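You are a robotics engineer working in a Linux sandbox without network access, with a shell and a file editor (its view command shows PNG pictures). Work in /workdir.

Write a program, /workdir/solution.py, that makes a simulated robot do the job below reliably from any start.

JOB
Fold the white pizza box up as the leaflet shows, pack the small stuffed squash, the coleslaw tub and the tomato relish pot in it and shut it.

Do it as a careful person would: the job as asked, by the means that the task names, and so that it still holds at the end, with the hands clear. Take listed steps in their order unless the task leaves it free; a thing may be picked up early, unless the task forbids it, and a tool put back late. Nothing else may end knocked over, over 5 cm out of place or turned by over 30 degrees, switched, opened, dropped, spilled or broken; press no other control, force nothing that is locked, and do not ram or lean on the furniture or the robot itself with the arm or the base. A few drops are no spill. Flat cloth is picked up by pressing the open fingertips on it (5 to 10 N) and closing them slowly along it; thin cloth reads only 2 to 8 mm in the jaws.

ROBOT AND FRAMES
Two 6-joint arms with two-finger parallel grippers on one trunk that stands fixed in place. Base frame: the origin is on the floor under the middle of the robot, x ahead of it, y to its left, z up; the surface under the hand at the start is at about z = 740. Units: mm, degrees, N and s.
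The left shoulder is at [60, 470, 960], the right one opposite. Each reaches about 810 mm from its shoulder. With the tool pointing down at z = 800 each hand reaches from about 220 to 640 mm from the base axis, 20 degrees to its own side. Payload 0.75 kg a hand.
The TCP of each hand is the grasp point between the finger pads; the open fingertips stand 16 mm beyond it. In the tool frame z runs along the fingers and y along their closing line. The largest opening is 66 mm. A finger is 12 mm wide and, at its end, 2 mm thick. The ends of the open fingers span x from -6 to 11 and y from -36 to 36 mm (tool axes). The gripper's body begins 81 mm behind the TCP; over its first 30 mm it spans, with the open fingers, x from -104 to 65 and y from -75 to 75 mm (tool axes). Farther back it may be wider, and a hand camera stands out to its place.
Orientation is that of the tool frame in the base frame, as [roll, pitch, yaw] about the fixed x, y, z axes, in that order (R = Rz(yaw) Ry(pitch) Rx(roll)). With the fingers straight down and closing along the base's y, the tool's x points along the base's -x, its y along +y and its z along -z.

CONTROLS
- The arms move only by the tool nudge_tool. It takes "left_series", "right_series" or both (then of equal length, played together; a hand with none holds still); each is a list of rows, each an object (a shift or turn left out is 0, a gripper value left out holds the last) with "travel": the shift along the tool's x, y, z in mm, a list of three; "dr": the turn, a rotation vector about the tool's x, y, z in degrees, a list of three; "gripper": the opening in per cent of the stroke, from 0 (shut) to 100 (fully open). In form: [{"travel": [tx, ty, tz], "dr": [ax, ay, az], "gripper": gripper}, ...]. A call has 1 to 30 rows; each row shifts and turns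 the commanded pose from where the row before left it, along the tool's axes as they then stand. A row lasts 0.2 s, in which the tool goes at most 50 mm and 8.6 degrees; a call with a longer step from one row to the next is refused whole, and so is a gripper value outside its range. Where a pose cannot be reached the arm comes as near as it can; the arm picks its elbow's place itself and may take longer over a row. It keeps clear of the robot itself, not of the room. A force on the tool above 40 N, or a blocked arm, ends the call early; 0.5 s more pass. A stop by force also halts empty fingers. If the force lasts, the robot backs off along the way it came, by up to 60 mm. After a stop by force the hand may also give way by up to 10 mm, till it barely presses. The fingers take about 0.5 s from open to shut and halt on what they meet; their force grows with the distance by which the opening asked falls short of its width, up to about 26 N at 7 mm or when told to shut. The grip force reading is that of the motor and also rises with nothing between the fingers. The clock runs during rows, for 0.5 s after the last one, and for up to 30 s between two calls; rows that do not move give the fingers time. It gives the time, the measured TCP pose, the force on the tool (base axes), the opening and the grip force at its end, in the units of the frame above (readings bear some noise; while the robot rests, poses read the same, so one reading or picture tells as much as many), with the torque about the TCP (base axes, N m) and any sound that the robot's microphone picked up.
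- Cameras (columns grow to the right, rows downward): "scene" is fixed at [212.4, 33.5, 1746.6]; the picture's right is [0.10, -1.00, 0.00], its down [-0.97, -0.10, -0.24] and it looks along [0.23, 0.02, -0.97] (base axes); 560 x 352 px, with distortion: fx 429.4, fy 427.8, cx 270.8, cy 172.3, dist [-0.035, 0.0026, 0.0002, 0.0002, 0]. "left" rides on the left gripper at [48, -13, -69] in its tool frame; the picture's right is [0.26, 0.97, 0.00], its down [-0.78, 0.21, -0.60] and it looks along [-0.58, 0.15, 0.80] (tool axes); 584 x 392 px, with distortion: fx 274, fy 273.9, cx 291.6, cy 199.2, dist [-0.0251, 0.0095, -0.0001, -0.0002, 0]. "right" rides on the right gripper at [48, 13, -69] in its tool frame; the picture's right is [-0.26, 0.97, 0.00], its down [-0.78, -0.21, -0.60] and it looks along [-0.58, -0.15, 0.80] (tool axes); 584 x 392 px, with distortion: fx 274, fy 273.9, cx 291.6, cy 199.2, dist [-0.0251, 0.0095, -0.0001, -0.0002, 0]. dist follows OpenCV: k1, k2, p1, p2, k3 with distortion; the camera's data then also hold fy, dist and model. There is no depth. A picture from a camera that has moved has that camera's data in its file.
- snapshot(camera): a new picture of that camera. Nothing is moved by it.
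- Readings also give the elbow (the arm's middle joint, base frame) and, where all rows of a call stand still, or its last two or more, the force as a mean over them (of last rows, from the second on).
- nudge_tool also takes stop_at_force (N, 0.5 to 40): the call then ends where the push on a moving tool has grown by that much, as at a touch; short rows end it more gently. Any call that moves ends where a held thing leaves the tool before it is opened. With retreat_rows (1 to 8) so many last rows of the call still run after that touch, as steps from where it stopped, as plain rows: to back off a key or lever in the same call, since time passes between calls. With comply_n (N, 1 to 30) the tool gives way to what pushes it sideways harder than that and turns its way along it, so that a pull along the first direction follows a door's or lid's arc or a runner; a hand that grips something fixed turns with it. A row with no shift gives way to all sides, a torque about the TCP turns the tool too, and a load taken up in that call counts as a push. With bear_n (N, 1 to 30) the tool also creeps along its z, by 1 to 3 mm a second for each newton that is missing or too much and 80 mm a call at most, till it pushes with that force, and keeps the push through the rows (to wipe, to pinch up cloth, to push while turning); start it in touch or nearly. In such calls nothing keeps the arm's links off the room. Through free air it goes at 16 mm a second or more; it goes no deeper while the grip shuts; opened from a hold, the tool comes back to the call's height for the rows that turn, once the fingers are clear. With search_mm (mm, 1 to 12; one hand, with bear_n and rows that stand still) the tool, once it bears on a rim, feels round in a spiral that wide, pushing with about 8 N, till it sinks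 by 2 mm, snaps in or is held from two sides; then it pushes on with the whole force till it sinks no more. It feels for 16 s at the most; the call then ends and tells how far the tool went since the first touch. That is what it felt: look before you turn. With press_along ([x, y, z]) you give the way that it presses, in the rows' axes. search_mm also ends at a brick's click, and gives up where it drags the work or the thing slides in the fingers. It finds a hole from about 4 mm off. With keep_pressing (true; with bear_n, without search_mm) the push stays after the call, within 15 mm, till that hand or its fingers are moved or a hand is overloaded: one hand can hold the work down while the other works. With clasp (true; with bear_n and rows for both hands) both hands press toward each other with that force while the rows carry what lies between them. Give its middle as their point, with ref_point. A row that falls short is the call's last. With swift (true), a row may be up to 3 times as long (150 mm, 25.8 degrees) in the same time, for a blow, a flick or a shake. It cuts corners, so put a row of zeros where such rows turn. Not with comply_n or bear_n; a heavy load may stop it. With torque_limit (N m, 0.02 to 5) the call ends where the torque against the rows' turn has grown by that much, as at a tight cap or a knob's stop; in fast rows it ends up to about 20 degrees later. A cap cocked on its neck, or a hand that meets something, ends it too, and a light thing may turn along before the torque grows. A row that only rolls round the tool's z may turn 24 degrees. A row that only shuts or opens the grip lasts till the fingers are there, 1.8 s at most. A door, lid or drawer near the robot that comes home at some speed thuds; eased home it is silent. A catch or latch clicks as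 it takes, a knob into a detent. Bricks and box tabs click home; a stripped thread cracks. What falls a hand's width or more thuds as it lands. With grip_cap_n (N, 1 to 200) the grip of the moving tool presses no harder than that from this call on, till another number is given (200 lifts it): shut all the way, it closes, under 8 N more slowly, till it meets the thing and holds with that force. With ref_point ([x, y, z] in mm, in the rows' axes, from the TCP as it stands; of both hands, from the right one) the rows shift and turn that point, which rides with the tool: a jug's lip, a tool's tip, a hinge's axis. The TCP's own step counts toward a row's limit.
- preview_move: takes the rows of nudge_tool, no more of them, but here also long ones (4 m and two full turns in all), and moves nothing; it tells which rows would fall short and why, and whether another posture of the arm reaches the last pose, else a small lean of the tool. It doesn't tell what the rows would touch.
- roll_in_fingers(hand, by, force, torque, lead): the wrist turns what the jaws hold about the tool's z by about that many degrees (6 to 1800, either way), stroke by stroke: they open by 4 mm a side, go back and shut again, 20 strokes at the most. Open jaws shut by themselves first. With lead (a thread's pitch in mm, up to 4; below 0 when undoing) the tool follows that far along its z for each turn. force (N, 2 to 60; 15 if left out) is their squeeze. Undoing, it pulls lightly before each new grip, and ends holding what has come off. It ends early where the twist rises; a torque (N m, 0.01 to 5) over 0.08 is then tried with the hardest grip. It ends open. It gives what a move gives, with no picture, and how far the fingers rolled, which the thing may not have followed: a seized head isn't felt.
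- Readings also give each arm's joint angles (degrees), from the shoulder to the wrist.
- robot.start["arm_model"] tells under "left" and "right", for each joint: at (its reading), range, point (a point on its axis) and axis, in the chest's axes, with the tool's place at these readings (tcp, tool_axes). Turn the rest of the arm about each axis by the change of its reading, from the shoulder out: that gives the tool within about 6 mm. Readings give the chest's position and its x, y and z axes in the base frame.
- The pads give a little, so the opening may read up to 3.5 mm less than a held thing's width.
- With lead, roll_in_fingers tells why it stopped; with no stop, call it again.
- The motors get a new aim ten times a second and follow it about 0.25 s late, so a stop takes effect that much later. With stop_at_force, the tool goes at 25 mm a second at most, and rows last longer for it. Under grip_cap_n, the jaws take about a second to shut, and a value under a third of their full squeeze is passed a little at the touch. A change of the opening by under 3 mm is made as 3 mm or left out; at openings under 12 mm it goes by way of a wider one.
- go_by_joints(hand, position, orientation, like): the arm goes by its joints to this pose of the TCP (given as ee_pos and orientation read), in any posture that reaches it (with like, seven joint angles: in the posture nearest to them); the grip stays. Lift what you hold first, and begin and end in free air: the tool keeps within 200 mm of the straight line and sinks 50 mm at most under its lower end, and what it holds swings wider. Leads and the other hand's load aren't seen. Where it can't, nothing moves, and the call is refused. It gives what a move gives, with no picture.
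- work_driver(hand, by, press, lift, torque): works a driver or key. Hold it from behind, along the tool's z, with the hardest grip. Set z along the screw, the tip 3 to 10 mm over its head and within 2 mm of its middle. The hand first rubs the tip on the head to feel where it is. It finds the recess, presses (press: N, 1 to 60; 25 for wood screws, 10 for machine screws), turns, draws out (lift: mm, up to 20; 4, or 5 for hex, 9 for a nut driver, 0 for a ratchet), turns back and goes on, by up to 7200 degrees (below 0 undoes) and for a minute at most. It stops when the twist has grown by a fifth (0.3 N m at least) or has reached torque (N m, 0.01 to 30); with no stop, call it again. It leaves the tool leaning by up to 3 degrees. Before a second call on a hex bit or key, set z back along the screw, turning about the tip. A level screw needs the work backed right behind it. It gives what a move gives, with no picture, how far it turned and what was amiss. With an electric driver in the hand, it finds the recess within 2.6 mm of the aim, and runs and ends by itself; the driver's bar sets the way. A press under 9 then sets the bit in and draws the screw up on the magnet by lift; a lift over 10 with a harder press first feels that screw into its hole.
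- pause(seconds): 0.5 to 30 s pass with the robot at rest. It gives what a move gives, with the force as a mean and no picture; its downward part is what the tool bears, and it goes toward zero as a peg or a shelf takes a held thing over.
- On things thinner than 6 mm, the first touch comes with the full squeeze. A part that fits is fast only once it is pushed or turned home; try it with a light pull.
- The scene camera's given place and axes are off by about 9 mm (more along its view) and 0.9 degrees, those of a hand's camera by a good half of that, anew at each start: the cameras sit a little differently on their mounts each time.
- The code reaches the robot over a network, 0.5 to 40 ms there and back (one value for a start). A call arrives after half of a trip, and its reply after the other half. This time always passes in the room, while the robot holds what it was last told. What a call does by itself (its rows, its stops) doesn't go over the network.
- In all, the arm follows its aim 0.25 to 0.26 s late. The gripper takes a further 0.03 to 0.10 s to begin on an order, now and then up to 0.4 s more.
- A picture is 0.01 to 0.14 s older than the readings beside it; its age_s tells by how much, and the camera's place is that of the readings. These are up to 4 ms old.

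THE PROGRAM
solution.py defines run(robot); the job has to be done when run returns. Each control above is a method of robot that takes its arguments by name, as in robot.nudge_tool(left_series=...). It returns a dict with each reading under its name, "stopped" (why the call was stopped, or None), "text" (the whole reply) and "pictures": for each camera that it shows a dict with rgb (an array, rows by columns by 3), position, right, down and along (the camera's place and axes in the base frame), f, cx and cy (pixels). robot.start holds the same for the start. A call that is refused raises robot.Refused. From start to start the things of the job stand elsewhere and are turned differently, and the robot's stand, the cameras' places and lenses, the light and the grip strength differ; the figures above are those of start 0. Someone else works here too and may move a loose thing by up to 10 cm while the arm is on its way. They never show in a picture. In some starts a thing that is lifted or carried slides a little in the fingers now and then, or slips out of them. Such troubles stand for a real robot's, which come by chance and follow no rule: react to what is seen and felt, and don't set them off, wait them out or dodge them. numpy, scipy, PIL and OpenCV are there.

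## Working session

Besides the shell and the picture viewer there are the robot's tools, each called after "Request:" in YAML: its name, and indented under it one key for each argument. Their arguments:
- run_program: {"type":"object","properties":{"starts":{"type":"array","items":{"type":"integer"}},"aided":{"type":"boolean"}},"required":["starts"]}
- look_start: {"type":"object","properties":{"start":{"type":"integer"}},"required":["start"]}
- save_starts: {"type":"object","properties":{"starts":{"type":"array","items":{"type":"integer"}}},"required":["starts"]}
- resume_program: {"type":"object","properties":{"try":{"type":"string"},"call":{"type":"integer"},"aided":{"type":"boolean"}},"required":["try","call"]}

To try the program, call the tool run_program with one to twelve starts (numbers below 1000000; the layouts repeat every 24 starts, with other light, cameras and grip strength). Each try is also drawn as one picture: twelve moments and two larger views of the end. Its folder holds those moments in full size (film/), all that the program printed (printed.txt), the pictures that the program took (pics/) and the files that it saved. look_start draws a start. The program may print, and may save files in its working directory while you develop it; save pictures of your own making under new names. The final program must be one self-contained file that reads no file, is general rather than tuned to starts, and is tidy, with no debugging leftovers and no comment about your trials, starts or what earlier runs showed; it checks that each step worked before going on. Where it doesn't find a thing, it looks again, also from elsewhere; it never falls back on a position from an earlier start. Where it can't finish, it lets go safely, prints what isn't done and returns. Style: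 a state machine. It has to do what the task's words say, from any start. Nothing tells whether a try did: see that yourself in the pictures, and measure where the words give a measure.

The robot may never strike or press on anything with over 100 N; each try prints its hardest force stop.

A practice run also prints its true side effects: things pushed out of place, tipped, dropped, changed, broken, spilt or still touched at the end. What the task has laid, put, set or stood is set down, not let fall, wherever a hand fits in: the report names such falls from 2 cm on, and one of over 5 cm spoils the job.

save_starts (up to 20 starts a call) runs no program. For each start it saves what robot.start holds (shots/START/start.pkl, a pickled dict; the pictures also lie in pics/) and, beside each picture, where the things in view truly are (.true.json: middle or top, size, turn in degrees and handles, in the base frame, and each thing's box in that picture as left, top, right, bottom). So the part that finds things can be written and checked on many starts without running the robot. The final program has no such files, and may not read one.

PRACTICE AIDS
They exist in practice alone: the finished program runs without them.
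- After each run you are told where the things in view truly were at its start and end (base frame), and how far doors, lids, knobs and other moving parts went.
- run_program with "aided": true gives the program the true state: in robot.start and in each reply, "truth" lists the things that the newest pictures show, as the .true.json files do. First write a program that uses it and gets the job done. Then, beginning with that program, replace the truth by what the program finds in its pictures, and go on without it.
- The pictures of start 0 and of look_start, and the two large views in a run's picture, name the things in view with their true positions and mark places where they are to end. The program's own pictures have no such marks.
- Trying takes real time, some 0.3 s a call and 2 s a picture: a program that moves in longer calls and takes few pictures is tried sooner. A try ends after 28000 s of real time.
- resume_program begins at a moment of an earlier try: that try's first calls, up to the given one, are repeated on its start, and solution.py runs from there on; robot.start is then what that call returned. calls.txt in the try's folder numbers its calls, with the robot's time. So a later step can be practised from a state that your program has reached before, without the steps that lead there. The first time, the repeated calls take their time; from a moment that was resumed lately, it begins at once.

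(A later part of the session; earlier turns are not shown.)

```bash
cd /workdir; cat src/c_card.py src/e_room.py
```

```text
# ---------------------------------------------------------------- the box

CARD = 2.8
SIDE_X, WALL_Y, EAR_Y, WALL = 101.5, 86.6, 83.3, 49.0
LID_X, LID_LENGTH = 97.3, 163.1
(BASE, NEAR_SIDE, FAR_SIDE, NEAR_FRONT_EAR, FAR_FRONT_EAR, NEAR_BACK_EAR, FAR_BACK_EAR,
 FRONT, TOP, INNER, BACK, LID, NEAR_WING, FAR_WING, FLAP) = range(15)
SIDES = {-1: NEAR_SIDE, 1: FAR_SIDE}
WINGS = {-1: NEAR_WING, 1: FAR_WING}
EARS = {(-1, 1): NEAR_FRONT_EAR, (1, 1): FAR_FRONT_EAR, (-1, -1): NEAR_BACK_EAR, (1, -1): FAR_BACK_EAR}


class Panel(NamedTuple):
    """A panel of the flat blank: x points away from the robot and y to the front wall."""
    parent: int
    crease: np.ndarray
    out: np.ndarray
    outline: np.ndarray


def blank():
    def panel(parent, crease, out, outline, sx=1):
        flip = vec(sx, 1, 1)
        return Panel(parent, vec(*crease, CARD / 2) * flip, out * flip, (np.array(outline) * flip[:2])[::sx])

    def strip(near, near_y, far, far_y):
        return [(near, near_y), (far, far_y), (-far, far_y), (-near, near_y)]

    def pair(parent, crease, out, outline):
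        return [panel(parent[sx] if isinstance(parent, dict) else parent, crease, out, outline, sx)
                for sx in (-1, 1)]

    return [
        panel(BASE, (0, 0), X, strip(SIDE_X, -WALL_Y, SIDE_X, WALL_Y)),
        *pair(BASE, (SIDE_X, 0), X, [(SIDE_X, -EAR_Y), (150.1, -EAR_Y), (150.1, EAR_Y), (SIDE_X, EAR_Y)]),
        *pair(SIDES, (126, EAR_Y), Y, [(104.4, EAR_Y), (148.2, EAR_Y), (148.2, 122), (138.2, 142.4), (104.4, 142.4)]),
        *pair(SIDES, (126, -EAR_Y), -Y,
              [(104.4, -140.1), (138.3, -140.1), (148.2, -120), (148.2, -EAR_Y), (104.4, -EAR_Y)]),
        panel(BASE, (0, WALL_Y), Y, strip(SIDE_X, WALL_Y, SIDE_X, 135.6)),
        panel(FRONT, (0, 135.6), Y, strip(98.5, 135.6, 98.1, 142.4)),
        panel(TOP, (0, 142.4), Y, strip(98.1, 142.4, 95.7, 188.6)),
        panel(BASE, (0, -WALL_Y), -Y, strip(SIDE_X, -135.6, SIDE_X, -WALL_Y)),
        panel(BACK, (0, -135.6), -Y, strip(LID_X, -298.7, LID_X, -135.6)),
        *pair(LID, (LID_X, -232), X, [(LID_X, -292), (137.5, -276), (137.5, -186.5), (128.5, -169.5), (121, -158),
                                      (113, -149.5), (105, -144.5), (LID_X, -142.6)]),
        panel(LID, (0, -298.7), -Y, strip(80.4, -339.2, 92, -298.7))]


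PANELS = blank()
TABS = [np.array([(39, 188.6), (73, 188.6), (73, 191.5), (39, 191.5)])[::sx] * (sx, 1) for sx in (-1, 1)]
SLOTS = [np.array([(38, 77), (38, 81.5), (74, 81.5), (74, 77)])[::sx] * (sx, 1) for sx in (-1, 1)]


def carried_by():
    """Which panels (rows) each crease (columns) carries."""
    table = np.eye(len(PANELS))
    for index, panel in enumerate(PANELS):
        table[index] = np.maximum(table[index], table[panel.parent])
    table[:, BASE] = 0
    return table


CARRIED = carried_by()


class Box(NamedTuple):
    """Where the box lies, how far each crease is bent, and how well that is known."""
    centre: np.ndarray
    yaw: float
    angles: np.ndarray = np.zeros(len(PANELS))
    doubts: np.ndarray = np.full(len(PANELS), .7)

    @property
    def axes(self):
        return about(2, self.yaw)

    def at(self, *point):
        return self.centre + self.axes @ vec(*point)

    def local(self, point):
        return (point - self.centre) @ self.axes

    def holds(self, point):
        return np.all(np.abs(self.local(point)[:2]) < (SIDE_X, WALL_Y))

    def bent(self, panel, angle, doubt):
        angles, doubts = self.angles.copy(), self.doubts.copy()
        angles[panel], doubts[panel] = angle, doubt
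        return self._replace(angles=angles, doubts=doubts)

    def moved(self, shift, spin=0, pivot=None):
        pivot = self.centre if pivot is None else vec(*pivot[:2], TABLE)
        centre = pivot + about(2, spin) @ (self.centre - pivot) + vec(*shift[:2], 0)
        return self._replace(centre=centre, yaw=self.yaw + spin)

    def frames(self):
        """Origin and axes that take each panel from the flat blank to where it is."""
        bends = turn(np.cross([panel.out for panel in PANELS], Z) * self.angles[:, None])
        origins, axes = [self.centre], [self.axes]
        for panel, bend in zip(PANELS[1:], bends[1:]):
            origins.append(origins[panel.parent] + axes[panel.parent] @ (panel.crease - bend @ panel.crease))
            axes.append(axes[panel.parent] @ bend)
        return np.array(origins), np.array(axes)


def front_locked(box):
    return box.angles[[FRONT, TOP, INNER]].sum() > 255


def lid_angle(box):
    return box.angles[BACK] + box.angles[LID]


class Sheet:
    """The card as convex plates, with points along their edges and across their faces."""

    PLANES = 10

    def __init__(self):
        plates = list(enumerate(panel.outline for panel in PANELS)) + [(INNER, tab) for tab in TABS]
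        self.owner = np.array([index for index, _ in plates])
        planes, marks, spots = [], [], []
        for index, outline in plates:
            sides = []
            for a, b in self._sides(outline):
                crease = self._crease(index, a, b)
                out = np.cross(unit(b - a), Z)
                sides.append((*out, out @ a, crease is None))
                for point in self._along(a, b):
                    marks.append((index, BASE, *point, *unit(b - a)))
                    if crease != index:
                        marks.append((index, crease or BASE, *(point + CARD * Z), *unit(b - a)))
            planes.append(([(*Z, CARD, 0), (*-Z, 0, 0)] + sides * 2)[:self.PLANES])
            middle = outline.mean(0)
            spots += [(index, *(middle + share * (corner - middle)), CARD / 2)
                      for corner in outline for share in (.4, .8) if np.ptp(outline, axis=0).min() > 20]
        self.first_slot = len(marks)
        marks += [(BASE, BASE, *(point + CARD * Z), *unit(b - a))
                  for slot in SLOTS for a, b in self._sides(slot) for point in self._along(a, b)]
        planes, marks, spots = np.array(planes), np.array(marks), np.array(spots)
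        self.normals, self.offsets, self.cut = planes[..., :3], planes[..., 3], planes[..., 4] > 0
        self.panel, self.valley = marks[:, 0].astype(int), marks[:, 1].astype(int)
        self.points, self.tangents = marks[:, 2:5], marks[:, 5:]
        self.spot_panel, self.spots = spots[:, 0].astype(int), spots[:, 1:]

    @staticmethod
    def _sides(outline):
        corners = np.column_stack([outline, np.zeros(len(outline))])
        return zip(corners, np.roll(corners, -1, 0))

    @staticmethod
    def _along(a, b):
        count = int(round(norm(b - a) / 8))
        return [a + (b - a) * (k + .5) / count for k in range(count)]

    @staticmethod
    def _crease(index, a, b):
        """The panel whose crease runs along this side, if any."""
        for other, panel in enumerate(PANELS):
            if other != BASE and index in (other, panel.parent):
                if max(abs((end - panel.crease) @ panel.out) for end in (a, b)) < .1:
                    return other
        return None

    def shades(self, frames, eye, rays):
        """How far each ray goes until it meets card, and about how dark the card looks there."""
        origins, axes = frames[0][self.owner], frames[1][self.owner]
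        normals = np.einsum("kij,kmj->kmi", axes, self.normals)
        room = self.offsets - np.einsum("kmi,ki->km", normals, eye - origins)
        rate = np.einsum("kmi,ni->mkn", normals.astype("f4"), rays.astype("f4"), optimize=True) + np.float32(1e-9)
        reach = room.T[..., None].astype("f4") / rate
        entries = np.where(rate < 0, reach, np.float32(-1))
        entry = entries.max(0)
        entry[(entry > np.where(rate > 0, reach, np.float32(1e9)).min(0)) | (entry < 0)] = 1e9
        plate, each = entry.argmin(0), np.arange(len(rays))
        plane = entries[:, plate, each].argmax(0)
        upward = normals[plate, np.minimum(plane, 1), 2]
        return entry[plate, each], np.where(self.cut[plate, plane], 1.3, np.minimum(.55 * (1 - upward), .75))


SHEET = Sheet()


# ---------------------------------------------------------------- the room

def outline_of(box, every=9):
    """Points along the panels' edges, in the box's own frame."""
    origins, axes = box._replace(centre=NOWHERE, yaw=0).frames()
    panel = SHEET.panel[::every]
    return origins[panel] + np.einsum("nij,nj->ni", axes[panel], SHEET.points[::every])


def hull_of(way):
    """Points on the outside of a hand that stands at a waypoint."""
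    narrowing = np.sign(HULL[:, 1]) * (HULL[:, 2] > -60) * (OPEN - way.width) / 2
    return way.tcp() + (HULL - np.outer(narrowing, Y)) @ way.axes.T


def gap(way, points):
    """About how near a hand that stands at a waypoint comes to any of these points."""
    hull, lens = hull_of(way), way.tcp() + np.array([(66, 28, -66), (66, -28, -66)]) @ way.axes.T
    parts = hull[HULL[:, 2] >= -81], np.vstack([hull[HULL[:, 2] <= -81], lens])
    faces = [ConvexHull(part).equations for part in parts]
    return min((points @ face[:, :3].T + face[:, 3]).max(1).min() for face in faces)


class Places(NamedTuple):
    """Many places for the box at once."""
    centres: np.ndarray
    yaws: np.ndarray

    @classmethod
    def of(cls, *boxes):
        return cls(np.array([box.centre for box in boxes]), vec(*(box.yaw for box in boxes)))

    @classmethod
    def around(cls, box, turned):
        """A grid of places on the table, the first of which is the box's own."""
        def line(own, pitch, low, high):
            return [*np.arange(own, max(high, own + 1), pitch), *np.arange(own - pitch, low, -pitch)]

        x, y, yaw = np.array(list(itertools.product(line(box.centre[0], 12, 295, 545), line(box.centre[1], 20, -440, 55),
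                                                    line(box.yaw, 10, -105, 45) if turned else [box.yaw]))).T
        return cls(np.column_stack([x, y, np.full(len(x), TABLE)]), yaw)

    def some(self, which):
        return Places(self.centres[which], self.yaws[which])

    def neighbours(self):
        """The pairs of places that lie next to each other, and how far apart they are."""
        spots = np.column_stack([self.centres[:, :2], self.yaws])
        a, b = cKDTree(spots / (12, 20, 10)).query_pairs(1.8, output_type="ndarray").T
        return a, b, norm((spots[a] - spots[b]) * (1, 1, 3))

    def at(self, points):
        return self.centres[:, None] + np.asarray(points, float) @ about(2, -self.yaws)


class Room:
    """A map of the table top: its near edge, the tall leaflet, and all else that is not bare."""

    CELL = 4
    CORNER = vec(0, -1100)
    SHAPE = 260, 460

    def __init__(self, box, views):
        cells = self.CORNER + self.CELL * np.moveaxis(np.indices(self.SHAPE), 0, -1)
        cells = np.dstack([cells, np.full(self.SHAPE, TABLE)])
        bare, white, card = np.zeros((3, *self.SHAPE), "u1")
        for panel in PANELS:
            corners = np.array([box.at(*corner, 0)[:2] for corner in panel.outline])
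            cv2.fillConvexPoly(card, np.int32((corners - self.CORNER) / self.CELL + .5)[:, ::-1], 1)
        for view in views:
            pixels, steep = view.pixels(cells), unit(view.eye - cells)[..., 2] > .35
            green = cv2.erode((view.green > .55).astype("f4") * (1 - view.hidden), np.ones((3, 3), "u1"))
            bright = (view.channels[0] < -np.log(110) / .3) * (1 - view.hidden)
            bare |= steep & (view.sample(green, pixels) > .5)
            white |= steep & (view.sample(bright, pixels) > .5)
        self.edge = self.CORNER[0] + self.CELL * np.argmax(bare.sum(1) > 25)
        clear = bare | self._morph(card, cv2.MORPH_DILATE, 20) | (cells[..., 0] < self.edge + 8)
        things = self._morph(1 - self._morph(clear, cv2.MORPH_CLOSE, 28), cv2.MORPH_CLOSE, 20)
        white = self._morph(self._morph(white & things, cv2.MORPH_CLOSE, 12), cv2.MORPH_OPEN, 76)
        count, labels = cv2.connectedComponents(white)
        tall = np.zeros(self.SHAPE, "u1")
        if count > 1:
            sheet = cv2.findNonZero((labels == 1 + np.bincount(labels.ravel())[1:].argmax()).astype("u1"))
            tall = things & self._morph(cv2.fillConvexPoly(tall, cv2.convexHull(sheet), 1), cv2.MORPH_DILATE, 76)
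        self.tall, self.low = self._distance(tall), self._distance(things & (1 - tall))

    def _morph(self, mask, operation, size):
        return cv2.morphologyEx(mask, operation, cv2.getStructuringElement(cv2.MORPH_ELLIPSE, (size // self.CELL,) * 2))

    def _distance(self, mask):
        """Distance from the marked cells, below zero among them."""
        outside, inside = (np.minimum(cv2.distanceTransform(m, cv2.DIST_L2, 5), 200) for m in (1 - mask, mask))
        return self.CELL * (outside - inside)

    def clearance(self, points, low=True):
        """How far points are from the robot's platform, from the leaflet, which leans back, and from low things."""
        row, column = (np.clip(((points[..., k] - self.CORNER[k]) / self.CELL + .5).astype("i4"), 0, self.SHAPE[k] - 1)
                       for k in (0, 1))
        height = points[..., 2] - TABLE
        room = np.minimum(off_platform(points) + 6, self.tall[row, column] + .3 * height)
        return np.minimum(room, np.maximum(self.low[row, column], 2 * (height - 50)) + 10) if low else room

    def leeway(self, hand, ways, places, low=True):
        """For each place of the box, the mm that a hand has to spare along these waypoints of the box's frame."""
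        spare = hand.spare(places.at([way.tcp() for way in ways]),
                           about(2, places.yaws)[:, None] @ np.array([way.axes for way in ways]))
        for way in ways:
            spare = np.minimum(spare, self.clearance(places.at(hull_of(way)), low).min(1) + 8)
        return spare

    def footing(self, points, places):
        """For each place of the box, how far from the table's near edge these points of its frame lie."""
        return places.at(points)[..., 0].min(1) - self.edge

    def berth(self, box, places):
        """For each place, the mm that the box has to spare; its flaps may overhang the table's near edge."""
        floor = [(x * SIDE_X, y * WALL_Y, 0) for x in (-1, 1) for y in (-1, 1)]
        return np.minimum(self.clearance(places.at(outline_of(box))).min(1) + 5, self.footing(floor, places) + 40)
```

```bash
cd /workdir; cat src/i_pack.py; cat dev/hook.py
```

```text
# ---------------------------------------------------------------- packing

class Food(NamedTuple):
    name: str
    width: float
    length: float
    height: float
    spot: tuple  # its place in the box

    @property
    def oblong(self):
        return self.length > self.width

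    def packed(self):
        """The food in its place, in the box's frame."""
        return Item(self, vec(*self.spot, CARD), 90)


FOODS = [Food("relish pot", 42, 42, 30, (42, -42)), Food("coleslaw tub", 56, 56, 38, (42, 24)), Food("squash", 55, 123, 37, (-44, -7))]
BOARD = 10
TABLE_MIDDLE = vec(480, 40, TABLE + BOARD)


class Item(NamedTuple):
    """A food where it stands: the middle of its foot, and the heading of its length."""
    food: Food
    foot: np.ndarray
    heading: float = 0
    score: float = 0

    def body(self):
        """Points round its top."""
        rim = Spotter.ROUND * vec(self.food.length, self.food.width, 0) / 2
        return self.foot + Z * self.food.height + rim @ about(2, self.heading).T

    def seated(self, level):
        return self._replace(foot=vec(*self.foot[:2], level))


class Spotter:
    """Finds a food by its rim: a pale lid on something darker, or yellow flesh on something less yellow."""

    ROUND = np.column_stack([cosd(np.arange(0, 360, 9)), sind(np.arange(0, 360, 9)), np.zeros(40)])
    # By how much a side faces the camera, how far below the top its silhouette runs.
    RIM, BELLY = ((-.1, .2), (0, 5)), ((.05, .4), (7.5, 17))
    POWER = .16

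    def __init__(self, view, food):
        self.view, self.food = view, food
        red, green, blue = cv2.split(view.colour)
        pale = (blue > .55 * red) & (view.green < .7) & (blue > 40)
        yellow = (np.minimum(green, .8 * red) - blue) / (red + green + blue + 15)
        self.filling = ((blue < .55 * red) & (view.green < 0) if food.oblong else pale).astype("f4")
        self.tone = np.clip(yellow / .06, 0, 5) if food.oblong else (
            np.log((blue + 15) / np.sqrt(red + 15)) / .15 - .6 * np.clip(view.green, 0, 2))

    def outline(self, feet, headings, every=1):
        """Points of the silhouette and their outward normals; on the camera's side it runs below the rim."""
        half, spins, power = vec(self.food.length, self.food.width, 2) / 2, about(2, -headings), self.POWER * self.food.oblong
        signs, sizes = np.sign(self.ROUND[::every]), np.abs(self.ROUND[::every])
        points, normals = (signs * sizes ** (1 - power) * half) @ spins, unit(signs * sizes ** (1 + power) / half) @ spins
        points = feet[:, None] + points + Z * self.food.height
        sight = self.view.eye - points
        facing = (normals * sight).sum(-1, keepdims=True) / np.maximum(sight[..., 2:], 1)
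        return points - Z * np.interp(facing, *(self.BELLY if self.food.oblong else self.RIM)), normals

    def scores(self, feet, headings, slack, every=1):
        view = self.view
        points, normals = self.outline(feet, headings, every)
        slack = max(slack, 1.4 * norm(feet[0] - view.eye) / view.focal[0])
        inner, outer = (view.pixels(points + normals * step) for step in (-slack, slack))
        step = np.tanh(view.sample(self.tone, inner) - view.sample(self.tone, outer))
        seen = 1 - np.maximum(view.sample(view.hidden, inner), view.sample(view.hidden, outer))
        middle = points.mean(1, keepdims=True)
        filled = view.sample(self.filling, view.pixels(middle + .72 * (points - middle)))
        if not self.food.oblong:
            below = points[..., 2] < feet[:, 2:] + self.food.height - 4
            step = step - below * view.sample(self.filling, outer)
        return ((step - .6 * (1 - filled)) * seen + .3 * (1 - seen)).mean(1)

    def best(self, middle, reach, shunned=()):
        """The likeliest place within some reach of a point, away from the shunned ones."""
        view, food = self.view, self.food
        feet = middle + 4 * np.array([(x, y, 0) for x in range(-reach // 4, reach // 4 + 1) for y in range(-reach // 4, reach // 4 + 1)])
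        for point in shunned:
            feet = feet[norm((feet - point)[:, :2]) > 25]
        tops = view.pixels(feet[:, None] + Z * food.height + self.ROUND[::7] * food.width / 4)
        feet = feet[np.concatenate([view.sample(self.filling, part).mean(1) for part in np.array_split(tops, 4)]) > .7]
        if not len(feet):
            return Item(food, NOWHERE)
        headings = np.arange(0, 180, 10 if food.oblong else 180)
        scores = np.array([self.scores(feet, np.full(len(feet), heading), 4, 2) for heading in headings])
        items = []
        for _ in range(3):
            heading, foot = np.unravel_index(scores.argmax(), scores.shape)
            items.append(self.refine(feet[foot], headings[heading]))
            scores[:, norm(feet - feet[foot]) < 20] = -1
        return max(items, key=lambda item: item.score)

    def refine(self, foot, heading):
        """Climb to the best fit; from near by, the size also tells how far off it is."""
        sight = unit(foot + Z * self.food.height - self.view.eye)
        free = [X, Y, 2 * sight * (norm(foot - self.view.eye) < 350)]
        moves = np.array(list(itertools.product(*[(0, -1, 1)] * 3, (0, -1, 1) if self.food.oblong else (0,))))
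        for pitch in (3, 3, 2, 2, 1.5, 1.5, 1, 1, 1, .5, .5):
            feet, headings = foot + pitch * moves[:, :3] @ free, heading + pitch * moves[:, 3]
            scores = self.scores(feet, headings, max(pitch, 1.2))
            best = np.argmax(scores - .01 * np.maximum(np.abs(feet[:, 2] - TABLE - BOARD / 2) - BOARD, 0))
            foot, heading = feet[best], headings[best]
        return Item(self.food, foot, heading, self.scores(feet, headings, 2.5)[best])


class Grip(NamedTuple):
    """How a hand stands to hold a food: the camera's heading, the lean toward it, and the lean to the side."""
    side: int
    heading: float
    tilt: float
    roll: float = 0

    def way(self, item, back=0, up=0):
        axes = turn(vec(cosd(self.heading), sind(self.heading), 0) * self.roll) @ lean(self.heading, self.tilt)
        tcp = item.foot + Z * (item.food.height - 7 + up) - back * axes[:, 2]
        return Way(tcp + axes @ fingertip(0, 0), axes)

    def lookout(self, item):
        way = self.way(item, 42 + .27 * item.food.length)
        return way.shifted(way.axes[:, 0] * .24 * item.food.length)

    def awkwardness(self):
        return .35 * self.tilt + .6 * abs(self.roll)


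class Pick(Step):
    """Take a food from above."""
    CARRY, SQUEEZE = 62, 5.5

    def __init__(self, item, pick):
        self.item, self.pick = item, pick

    @classmethod
    def grips(cls, work, item):
        """For each hand and lean, the best way to take a food where it stands, and the room it leaves."""
        others = np.vstack([work.box.centre + outline_of(work.box, 2) @ work.box.axes.T,
                            *(other.body() for other in work.items.values() if other.food != item.food)])
        rolls = (0, 9, -9, 18, -18) if item.food.oblong else (0,)
        for (side, hand), tilt, roll in itertools.product(work.hands.items(), (0, 14, 21, 27, 38), rolls):
            bearing = atand(*(item.foot - SHOULDER[side])[1::-1])
            headings = item.heading + vec(0, 180) if item.food.oblong else bearing + vec(0, 20, -20, 45, -45, 75, -75)
            rooms = []
            for grip in (Grip(side, heading, tilt, roll) for heading in headings):
                ways = [grip.lookout(item), grip.way(item), grip.way(item, up=cls.CARRY)]
                room = min(work.room.leeway(hand, ways, Places(NOWHERE[None], vec(0)), low=False)[0], AMPLE - grip.awkwardness())
                if room > 5 and gap(ways[1], others) > 5:
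                    rooms.append((grip, room))
            if rooms:
                yield max(rooms, key=lambda pair: pair[1])

    def aim(self, work, hand):
        """Look at the food from just above, and correct the grip."""
        food = self.item.food
        work.park([work.hands[-hand.side]], work.ceiling())
        work.travel(hand, self.pick.lookout(self.item), self.CARRY + 30 if hand is work.left else work.ceiling())
        seen = work.spot(hand, food, self.item.foot, 120)
        if not seen:
            work.lose(food)
            work.misses.append(self.item.foot)
            raise Setback(f"the {food.name} is not where it was")
        spin = (seen.heading - self.item.heading + 90) % 180 - 90 if food.oblong else 0
        if norm((seen.foot - self.item.foot)[:2]) > 20 or abs(spin) > 10:
            raise Setback(f"the {food.name} is not quite where it was")
        self.item, self.pick = seen, self.pick._replace(heading=self.pick.heading + spin)

    def take(self, work, hand):
        """Close on the food gently."""
        food, grasp = self.item.food, self.pick.way(self.item)
        work.home_in(hand, [self.pick.way(self.item, 36)])
        work.glide(hand, [grasp], step=12)
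        work.move(hand, [grasp._replace(grip=0)] * 9, grip_cap_n=self.SQUEEZE + 1.5 * (not food.oblong))
        if abs(hand.opening - food.width + 2) > 6:
            raise Setback(f"the {food.name} is not between the fingers")

    def carry(self, work, hand, ways, **options):
        width = hand.opening
        if not work.move(hand, [way._replace(width=width, grip=0) for way in ways], free=True, **options) or hand.opening < width - 6:
            work.lose(self.item.food)
            raise Setback(f"the {self.item.food.name} did not stay in the fingers")

    def set_down(self, work, hand, way):
        """Lower the food to where the hand stands at this waypoint, and let go of it."""
        self.carry(work, hand, [way.shifted(Z * up) for up in (7, 1)], step=5)
        work.move(hand, [way.shifted(Z)] * 3)


class Fetch(Pick):
    """Move a food that no hand can pack from where it stands to where the packed ones stood."""

    @classmethod
    def option(cls, work, item):
        astray = work.packed and norm((np.mean(list(work.packed.values()), 0) - item.foot)[:2]) > 40
        grips = list(cls.grips(work, item)) if astray else []
        return grips and cls(item, max(grips, key=lambda pair: pair[1] - .5 * abs(pair[0].roll))[0])

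    def carry_out(self, work):
        hand = work.hands[self.pick.side]
        self.aim(work, hand)
        self.take(work, hand)
        shift = (np.mean(list(work.packed.values()), 0) - self.item.foot) * [1, 1, 0]
        if self.item.food.oblong:
            along = about(2, self.item.heading) @ X
            shift = along * np.clip(shift @ along, -135, 135)
        moved = self.item._replace(foot=self.item.foot + shift)
        self.carry(work, hand, [self.pick.way(item, up=16) for item in (self.item, moved)], step=15)
        self.set_down(work, hand, self.pick.way(moved))
        work.items[moved.food] = moved
        work.glide(hand, [self.pick.way(moved, *off) for off in ((0, 30), (30, self.CARRY))], step=20)


class Pack(Pick):
    """Carry a food level just over the walls and set it down in its place."""

    def __init__(self, item, pick, heading, room):
        super().__init__(item, pick)
        self.place, self.room = pick._replace(heading=heading), room
        self.keys = {pick.side: [self.place.way(item.food.packed(), up=up) for up in (self.CARRY, 0)]}

    @classmethod
    def options(cls, work, item):
        obstacles = np.vstack([outline_of(work.box, 1), *(food.packed().body() for food in work.packed)])
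        options = []
        for pick, room in cls.grips(work, item):
            for heading in (90, -90) if item.food.oblong else range(-170, 181, 20):
                place = pick._replace(heading=heading)
                if min(gap(place.way(item.food.packed(), *off), obstacles) for off in ((0, 0), (0, 30), (30, cls.CARRY))) > 6:
                    options.append(cls(item, pick, heading, room))
        return options

    def spin(self, yaw):
        return wrap(self.place.heading + yaw - self.pick.heading)

    def margin(self, work, places):
        start, end = self.pick.way(self.item, up=self.CARRY), self.keys[self.pick.side][0]
        shares = vec(0, .33, .67, 1)
        tcps = start.tcp() + shares[:, None] * (places.at([end.tcp()]) - start.tcp())
        axes = about(2, shares * self.spin(places.yaws)[:, None]) @ start.axes
        return np.minimum(np.minimum(super().margin(work, places), work.hands[self.pick.side].spare(tcps, axes)), self.room)

    def over(self, box, share):
        """A waypoint on the way from where the food stood to its place."""
        start, end = self.item.seated(TABLE + CARD), box.at(*self.item.food.packed().foot)
        return self.pick._replace(heading=self.pick.heading + share * self.spin(box.yaw)).way(
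            start._replace(foot=start.foot + share * (end - start.foot)), up=self.CARRY)

    def carry_out(self, work):
        hand, food, aimed = work.hands[self.pick.side], self.item.food, work.box
        self.aim(work, hand)
        self.take(work, hand)
        self.carry(work, hand, [self.over(aimed, share) for share in (0, .2, .4)], step=20)
        if work.moved_meanwhile() and self.margin(work, Places.of(work.box))[0] < 0:
            self.carry(work, hand, [self.over(aimed, .2), self.over(aimed, 0), self.pick.way(self.item, up=14)], step=15)
            self.set_down(work, hand, self.pick.way(self.item))
            raise Setback("the box was not where it had been")
        there = self.place.way(food.packed()).placed(work.box)
        self.carry(work, hand, [*(self.over(work.box, share) for share in (.6, .8, 1)), there.shifted(Z * 14)], step=15)
        self.set_down(work, hand, there)
        work.packed[food] = work.items.pop(food).foot
        work.glide(hand, work.placed([self.place.way(food.packed(), *off) for off in ((0, 30), (30, self.CARRY))]), step=20)


# ---- dev hook
import pickle, sys, time, zlib, traceback
np.set_printoptions(precision=1,suppress=True,linewidth=250,formatter={'float':lambda v:'%.1f'%v})
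_N={'right side':1,'left side':2,'right front ear':3,'left front ear':4,'right back ear':5,'left back ear':6,'front wall':7,'wall top':8,'inner wall':9,'back wall':10,'lid':11,'right lid wing':12,'left lid wing':13,'lid flap':14}
_S='B ns fs nfe ffe nbe fbe fw wt iw bw l nw fwg fl'.split()
class D: at={}; calls=0; truth=None; ang=np.zeros(15); shown=np.zeros(15); t=0; box=None; tilt=0; pics=0; z=0; things={}; states=[]; shots=[]; work=None; stop=None; limit=1500
def log(*a):
    with open('out.txt','a') as f: f.write(' '.join(str(x) for x in a)+'\n')
_print=print
def print(*a): log('PRINT',*a)
def _truth(r):
    for t in r.get('truth') or []:
        n=t['name']
        if n=='white pizza box': D.box=Box(vec(*t['centre'][:2],740),wrap(t['yaw']-180)); D.tilt=t['tilt']; D.z=t['centre'][2]
        elif n[16:] in _N and n.startswith('white'): D.ang[_N[n[16:]]]=t['now']
        elif 'centre' in t: D.things[n]=t
def _tr():
    o=[]
    for i in range(15):
        if abs(D.ang[i]-D.shown[i])>=1.5: o.append('%s=%.0f'%(_S[i],D.ang[i])); D.shown[i]=D.ang[i]
    for n,t in D.things.items():
        p=vec(*t['centre'],t.get('tilt',0))
        if n in D.at and norm(p-D.at[n])>2: o.append('%s %.0f,%.0f,%.0f t%.0f'%(n.split()[-1],*p)+(' B%s'%D.box.local(p[:3])[:2] if D.box else '')); D.at[n]=p
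        D.at.setdefault(n,p)
    if D.box is not None: o.append('box %.0f,%.0f %.0f'%(*D.box.centre[:2],D.box.yaw)+(' z%.0f t%.0f'%(D.z,D.tilt) if D.tilt or D.z>742 else ''))
    return ' '.join(o)
def _who():
    f=sys._getframe(2); o=[]
    while f and len(o)<2:
        if f.f_code.co_name not in('go','move','bear','glide','_go','<genexpr>','<listcomp>','_see'): o.append('%s:%d'%(f.f_code.co_name,f.f_lineno) if not o else f.f_code.co_name)
        f=f.f_back
    return '<'.join(o)
_take0=Body._take
def _take(s,r):
    D.calls+=1; D.t=r['time_s']; _take0(s,r); _truth(r); D.last=r
    if r['stopped']: log('  STOP',r['stopped'][:110])
    for l in r['text'].splitlines():
        if l.startswith('heard') or 'out of reach' in l: log('  ',l[:160])
Body._take=_take
_go0=Body.go
def _go(s,paths,*a,**k):
    ok=_go0(s,paths,*a,**k); o=[]
    for h,w in paths.items():
        b=s.box; tb=D.box or b
        o+=[h.name[0],'e',(h.pose()[0]-h.pose(h.aim.joints)[0])@b.axes,'tip',tb.local(h.tip(w[-1].finger)),'F',h.force@b.axes,'op %.1f/%.0f'%(h.opening,D.last[h.name+'_gripper_force'])]
    for h in paths: open('joints.txt','a').write(' '.join(['%d %d %d %d'%(D.calls,h.side,ok,bool(k.get('free')))]+['%.3f'%v for v in (*h.aim.joints,*inverse(h.side,*h.aim.sent),*h.joints,*h.aim.play,*h.aim.sag,*h.force)]+[_who()])+'\n')
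    log('   %d %s'%(D.calls,_who()),*o,_tr()); return ok
Body.go=_go
def _picture(s,c):
    r=s.robot.snapshot(camera=c); D.calls+=1; D.pics+=1; _truth(r); D.pic=r['pictures'][c]; D.cam=c; return D.pic
Body.picture=_picture
_fit0=Workplace.fit
def _fit(s,view,doubts):
    t0=time.process_time(); f=_fit0(s,view,doubts)
    D.shots.append(dict(n=D.pics,call=D.calls,cam=D.cam,lens={k:v for k,v in D.pic.items() if k!='rgb'},eye=view.eye,axes=view.axes,pivot=view.pivot,box=tuple(s.box),doubts=doubts,truth=D.box and tuple(D.box._replace(angles=D.ang.copy())))); pickle.dump(D.shots,open('shots.pkl','wb'))
    if not f: log('  LOOK %d %s FAILED'%(D.pics,D.cam),_tr()); return f
    b=f.box; o=[]
    for i in range(1,15):
        if s.box.doubts[i]>3 or abs(b.angles[i]-D.ang[i])>4: o.append('%s %.0f(%.0f)~%.1f'%(_S[i],b.angles[i],D.ang[i],b.doubts[i]))
    log('  LOOK %d %s %.0f %.2f blur %.1f'%(D.pics,D.cam,f.score,f.share,f.blur),'moved',s.box.local(b.centre)[:2],'%.1f'%(b.yaw-s.box.yaw),*(['err',D.box.local(b.centre)[:2],'%.1f'%(b.yaw-D.box.yaw)] if D.box else []),'rise %.1f'%(f.view.pivot-view.pivot)[2],rotvec(f.view.axes@view.axes.T)[:2],*o,'%.1fs'%(time.process_time()-t0))
    return f
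Workplace.fit=_fit
_note0=Workplace.note
def _note(s,view,item,least):
    r=_note0(s,view,item,least); t=[t for n,t in D.things.items() if item.food.name in n]
    D.spots.append(dict(n=D.pics,cam=D.cam,lens={k:v for k,v in D.pic.items() if k!='rgb'},eye=view.eye,axes=view.axes,pivot=view.pivot,food=item.food.name,foot=item.foot,heading=item.heading,truth=t)); pickle.dump(D.spots,open('spots.pkl','wb'))
    log('  SPOT %d %s %s %.2f'%(D.pics,D.cam,item.food.name,item.score),item.foot,'%.0f'%item.heading,'level',r and r.foot[2],*(['err',item.foot[:2]-t[0]['centre'][:2],'%.0f'%((item.heading-t[0]['yaw'])%180-90)] if t else [])); return r
Workplace.note=_note; D.spots=[]
_cal0=Hand.calibrate
def _cal(s,si,box,known):
    log('  CAL',s.name,[('%.0f %.2f %.1f'%(f.score,f.share,f.blur)) for _,f in si],s.camera[0]); b=_cal0(s,si,box,known)
    log('  offsets',s.offsets,s.shift,'res',[np.round(b.at(*f.box.local(f.view.pivot))-s.pose(j)[0],1).tolist() for j,f in si],'err',D.box and D.box.local(b.centre),D.box and b.yaw-D.box.yaw); return b
Hand.calibrate=_cal
_choose0=Workplace.choose
def _choose(s,tasks,later=()):
    t0=time.process_time(); st=_choose0(s,tasks,later)
    if not st: log(' NOSTEP',type(tasks[0][0]).__name__); return st
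    log(' STEP',type(st).__name__,{k:(_S[v.panel] if k=='crease' else v) for k,v in vars(st).items() if k in('crease','finger','corner','middle','x','pick','place','wing')},'margin %.0f'%st.margin(s,Places.of(s.box))[0],'at',s.box.centre[:2],'%.0f'%s.box.yaw,'cpu %.1f'%(time.process_time()-t0)); return st
Workplace.choose=_choose
for _c in (Drag,Slide):
    def _wrap(f):
        def g(s,work,path): log(' CARRY',type(s).__name__,s.way.point,work.box.centre[:2],'%.0f'%work.box.yaw,'->',path[-1].centre[:2],'%.0f'%path[-1].yaw); return f(s,work,path)
        return g
    _c.carry=_wrap(_c.carry)
def _state(name,f):
    def g(s):
        log('== %s call %d t %.0f cpu %.0f'%(name,D.calls,D.t,time.process_time()),'angles',' '.join('%s=%.0f'%(_S[i],a) for i,a in enumerate(s.work.box.angles) if a>3))
        w=s.work; r,room=w.robot,w.room; w.robot=w.room=None
        if room is not None and not getattr(D,'room',0): D.room=1; pickle.dump(vars(room),open('room.pkl','wb'))
        D.states.append((D.calls,name,_plain(s),D.ang.copy())); w.robot,w.room=r,room; pickle.dump(D.states,open('states.pkl','wb'))
        if name==D.stop or D.calls>D.limit: return 'done'
        return f(s)
    return g
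def _plain(o):
    if isinstance(o,(Job,Workplace,Hand)): return ('obj',type(o).__name__,{k:_plain(v) for k,v in vars(o).items() if k!='hands'})
    if isinstance(o,tuple) and hasattr(o,'_fields'): return ('nt',type(o).__name__,[_plain(v) for v in o])
    if isinstance(o,dict): return ('dict','',[(_plain(k),_plain(v)) for k,v in o.items()])
    return copy.deepcopy(o)
def _unplain(o):
    if isinstance(o,tuple) and len(o)==3 and isinstance(o[0],str):
        if o[0]=='dict': return {_unplain(k):_unplain(v) for k,v in o[2]}
        c=globals()[o[1]]
        if o[0]=='nt': return c(*map(_unplain,o[2]))
        x=c.__new__(c); vars(x).update({k:_unplain(v) for k,v in o[2].items()}); return x
    if isinstance(o,dict): return {k:_unplain(v) for k,v in o.items()}
    return o
for _n,_f in list(vars(Job).items()):
    if callable(_f) and _f.__code__.co_argcount==1 and not _n.startswith('_') and _n not in ('locked',): setattr(Job,_n,_state(_n,_f))
RESUME=None
def run(robot):
    _truth(robot.start)
    try:
        if RESUME:
            import base64
            (D.calls,name,st,D.ang),room=min(pickle.loads(zlib.decompress(base64.b64decode(RESUME))),key=lambda r:norm(_unplain(r[0][2]).work.right.reading[0]-robot.start['right_ee_pos'])); old=_unplain(st); job=Job(robot); w=old.work
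            w.robot=robot; w.hands={-1:w.left,1:w.right}; w.room=Room.__new__(Room); vars(w.room).update(room)
            for k,v in vars(job.work).items(): vars(w).setdefault(k,v)
            vars(job).update(vars(old)); job.run(name)
        else: Job(robot).run()
    except Exception: log(traceback.format_exc())
    log('END call %d t %.0f cpu %.0f'%(D.calls,D.t,time.process_time()),' '.join('%s=%.0f'%(_S[i],a) for i,a in enumerate(D.ang) if a>3))
```

```bash
cd /workdir; cat seg.sh; ls runs | tail -15; for s in 1 29 ; do echo "--- $s"; d=$(ls -d runs/092_start$s); grep -n "STEP Lock" $d/out.txt; done; ./seg.sh 092_start1 318 345 200
```

```text
#!/bin/bash
# seg.sh RUN_startK from_call to_call
awk -v a=$2 -v b=$3 '/^== /{n=$4} /^   [0-9]+ /{n=$1} n>=a && n<=b' runs/$1/out.txt | sed 's/<carry_out//; s/carry_out/co/g' | cut -c1-${4:-230}
090_start7
090_start9
091_start9
092_start1
092_start11
092_start16
092_start18
092_start26
092_start27
092_start28
092_start29
092_start31
092_start37
092_start8
092_start9
--- 1
354: STEP Lock {'x': -10, 'finger': 1} margin 57 at [437.4 -305.4] -3 cpu 0.0
391: STEP Lock {'x': -10, 'finger': 1} margin 55 at [434.0 -398.9] -5 cpu 0.0
427: STEP Lock {'x': -10, 'finger': 1} margin 59 at [425.6 -494.5] -6 cpu 0.0
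461: STEP Lock {'x': -10, 'finger': 1} margin 71 at [411.3 -615.3] -6 cpu 0.0
--- 29
320: STEP Lock {'x': -10, 'finger': 1} margin 59 at [384.9 -222.7] 12 cpu 0.0
356: STEP Lock {'x': -10, 'finger': 1} margin 63 at [413.3 -346.9] 11 cpu 0.0
== lock_front call 318 t 498 cpu 29 angles ns=76 fs=75 nfe=71 ffe=76 nbe=69 fbe=67 fw=48 wt=64
 STEP Lock {'x': -10, 'finger': 1} margin 57 at [437.4 -305.4] -3 cpu 0.0
   319 travel:429<approach r e [-3.0 -0.5 1.4] tip [-13.8 125.5 118.2] F [-2.4 -1.7 -0.1] op 66.0/0 box 439,-305 -3
  LOOK 71 right 64 0.89 blur 1.8 moved [-0.2 -0.7] 0.2 err [-1.8 -1.1] -0.1 rise -0.2 [-0.1 -0.1] nfe 71(76)~5.0 iw -2(-1)~2.4 0.3s
   321 home_in:407<push_up r e [1.0 -2.5 0.4] tip [-10.7 115.6 76.5] F [0.7 0.2 1.0] op 66.0/0 box 439,-305 -3
   322 home_in:411<push_up r e [-1.3 0.5 -2.4] tip [-12.9 118.6 73.5] F [1.1 1.0 1.9] op 66.0/0 box 439,-305 -3
   323 push_up:1683 r e [-0.1 -0.4 -2.2] tip [-12.9 58.7 58.0] F [3.1 4.1 0.8] op 66.0/0 ns=81 fs=80 nfe=110 ffe=113 fw=77 wt=89 iw=2 box 439,-326 -3
   324 push_up:1685 r e [0.3 -2.9 -4.6] tip [-13.0 41.1 48.7] F [3.3 4.2 2.4] op 66.0/0 ns=91 fs=92 nfe=90 ffe=126 fw=90 wt=90 box 439,-334 -3
   325 push_up:1686 r e [0.2 -1.2 -3.8] tip [-13.0 42.0 48.3] F [3.2 6.9 13.1] op 65.5/0 box 439,-335 -3
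   326 free_ears:1699 r e [-0.3 -9.3 -2.2] tip [-13.7 40.0 48.0] F [3.0 4.2 5.0] op 47.5/3 iw=4 box 437,-350 -4
   327 free_ears:1703 r e [1.2 -12.0 0.1] tip [-13.0 50.3 48.5] F [-3.4 -2.2 18.7] op 40.1/0 ffe=121 fw=88 wt=92 box 438,-355 -3
   328 free_ears:1705 r e [-1.0 -24.3 -11.2] tip [-12.3 88.3 39.0] F [-2.6 2.5 9.9] op 39.8/0 box 433,-381 -4
   329 free_ears:1706 r e [-1.5 -24.2 -12.9] tip [-12.0 88.4 37.1] F [-2.4 1.2 7.7] op 37.9/4 box 432,-384 -4
   330 withdraw:1301<give_up r e [2.9 -7.4 -0.5] tip [-15.5 95.4 114.6] F [-0.5 -0.1 -3.3] op 66.0/0 ns=87 fs=86 nfe=85 ffe=84 fw=50 wt=81 iw=2 box 437,-392 -5
  LOOK 72 right 45 0.79 blur 2.0 moved [0.4 -7.9] -2.1 err [-4.1 0.2] -0.2 rise -0.0 [-0.1 0.4] ns 89(87)~1.8 fs 85(86)~0.8 nfe 80(85)~6.0 ffe 80(84)~6.0 fw 53(50)~1.2 wt 76(81)~3.4 iw 4(2)~3.7 1.0s
== raise_front call 331 t 524 cpu 31 angles ns=89 fs=85 nfe=80 ffe=80 nbe=69 fbe=67 fw=53 wt=76 iw=4
== set_front call 331 t 524 cpu 31 angles ns=89 fs=85 nfe=80 ffe=80 nbe=69 fbe=67 fw=53 wt=76 iw=4
 STEP WallStroke {'crease': 'fw', 'finger': 1, 'middle': array([-10.0, 86.6, 2.8])} margin 56 at [432.9 -391.5] -5 cpu 0.0
   332 travel:429<approach r e [2.6 -4.0 -0.7] tip [-11.7 59.2 104.6] F [4.8 1.9 -1.5] op 66.0/0 box 437,-392 -5
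  LOOK 73 right 80 0.97 blur 1.6 moved [0.9 0.1] -0.3 err [-3.2 0.2] -0.5 rise 0.8 [0.2 -0.2] nfe 80(85)~6.0 ffe 80(84)~6.0 wt 77(81)~2.3 iw 4(2)~2.7 0.4s
   334 home_in:407<land r e [4.5 0.8 4.1] tip [-8.1 52.3 12.6] F [2.1 1.0 1.7] op 66.0/0 box 437,-392 -5
   335 home_in:411<land r e [-0.8 1.2 0.6] tip [-13.4 52.7 9.4] F [0.5 0.9 0.2] op 66.0/0 box 437,-392 -5
   336 touch:1316<land r e [-1.6 0.9 -0.1] tip [-14.3 52.4 2.7] F [3.9 1.4 21.0] op 66.0/0 box 437,-392 -5
  LOOK 74 right FAILED box 437,-392 -5
   338 land:1486 r e [-1.8 -0.5 -0.1] tip [-14.4 52.3 2.8] F [5.1 5.3 22.9] op 65.0/0 box 437,-392 -5
   339 bend:1513<bend r e [-1.5 -4.4 -0.2] tip [-14.2 52.3 2.8] F [5.3 2.2 26.7] op 53.3/1 fw=60 box 437,-392 -5
   340 bend:1514<bend r e [-1.9 -4.5 -0.2] tip [-14.6 52.2 3.0] F [4.2 1.5 20.7] op 47.3/0 nfe=88 ffe=87 fw=73 box 437,-392 -5
   341 bend:1514<bend r e [-1.7 -4.7 -0.6] tip [-14.4 52.1 3.0] F [3.9 1.4 22.5] op 41.5/0 nfe=90 ffe=94 fw=85 wt=76 box 437,-392 -5
   342 bend:1514<bend r e [-1.9 -0.7 0.3] tip [-14.7 52.1 3.1] F [4.9 2.8 22.7] op 43.9/0 ffe=92 fw=86 wt=72 box 437,-392 -5
   344 bend:1557 r e [-1.9 -0.6 0.7] tip [-14.1 52.6 3.5] F [1.1 0.9 19.6] op 57.8/0 nfe=89 ffe=89 fw=81 box 436,-392 -5
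   345 bend:1557 r e [-2.4 0.0 0.8] tip [-14.4 53.1 3.5] F [2.5 1.6 16.6] op 48.0/0 fw=84 box 436,-392 -5
```

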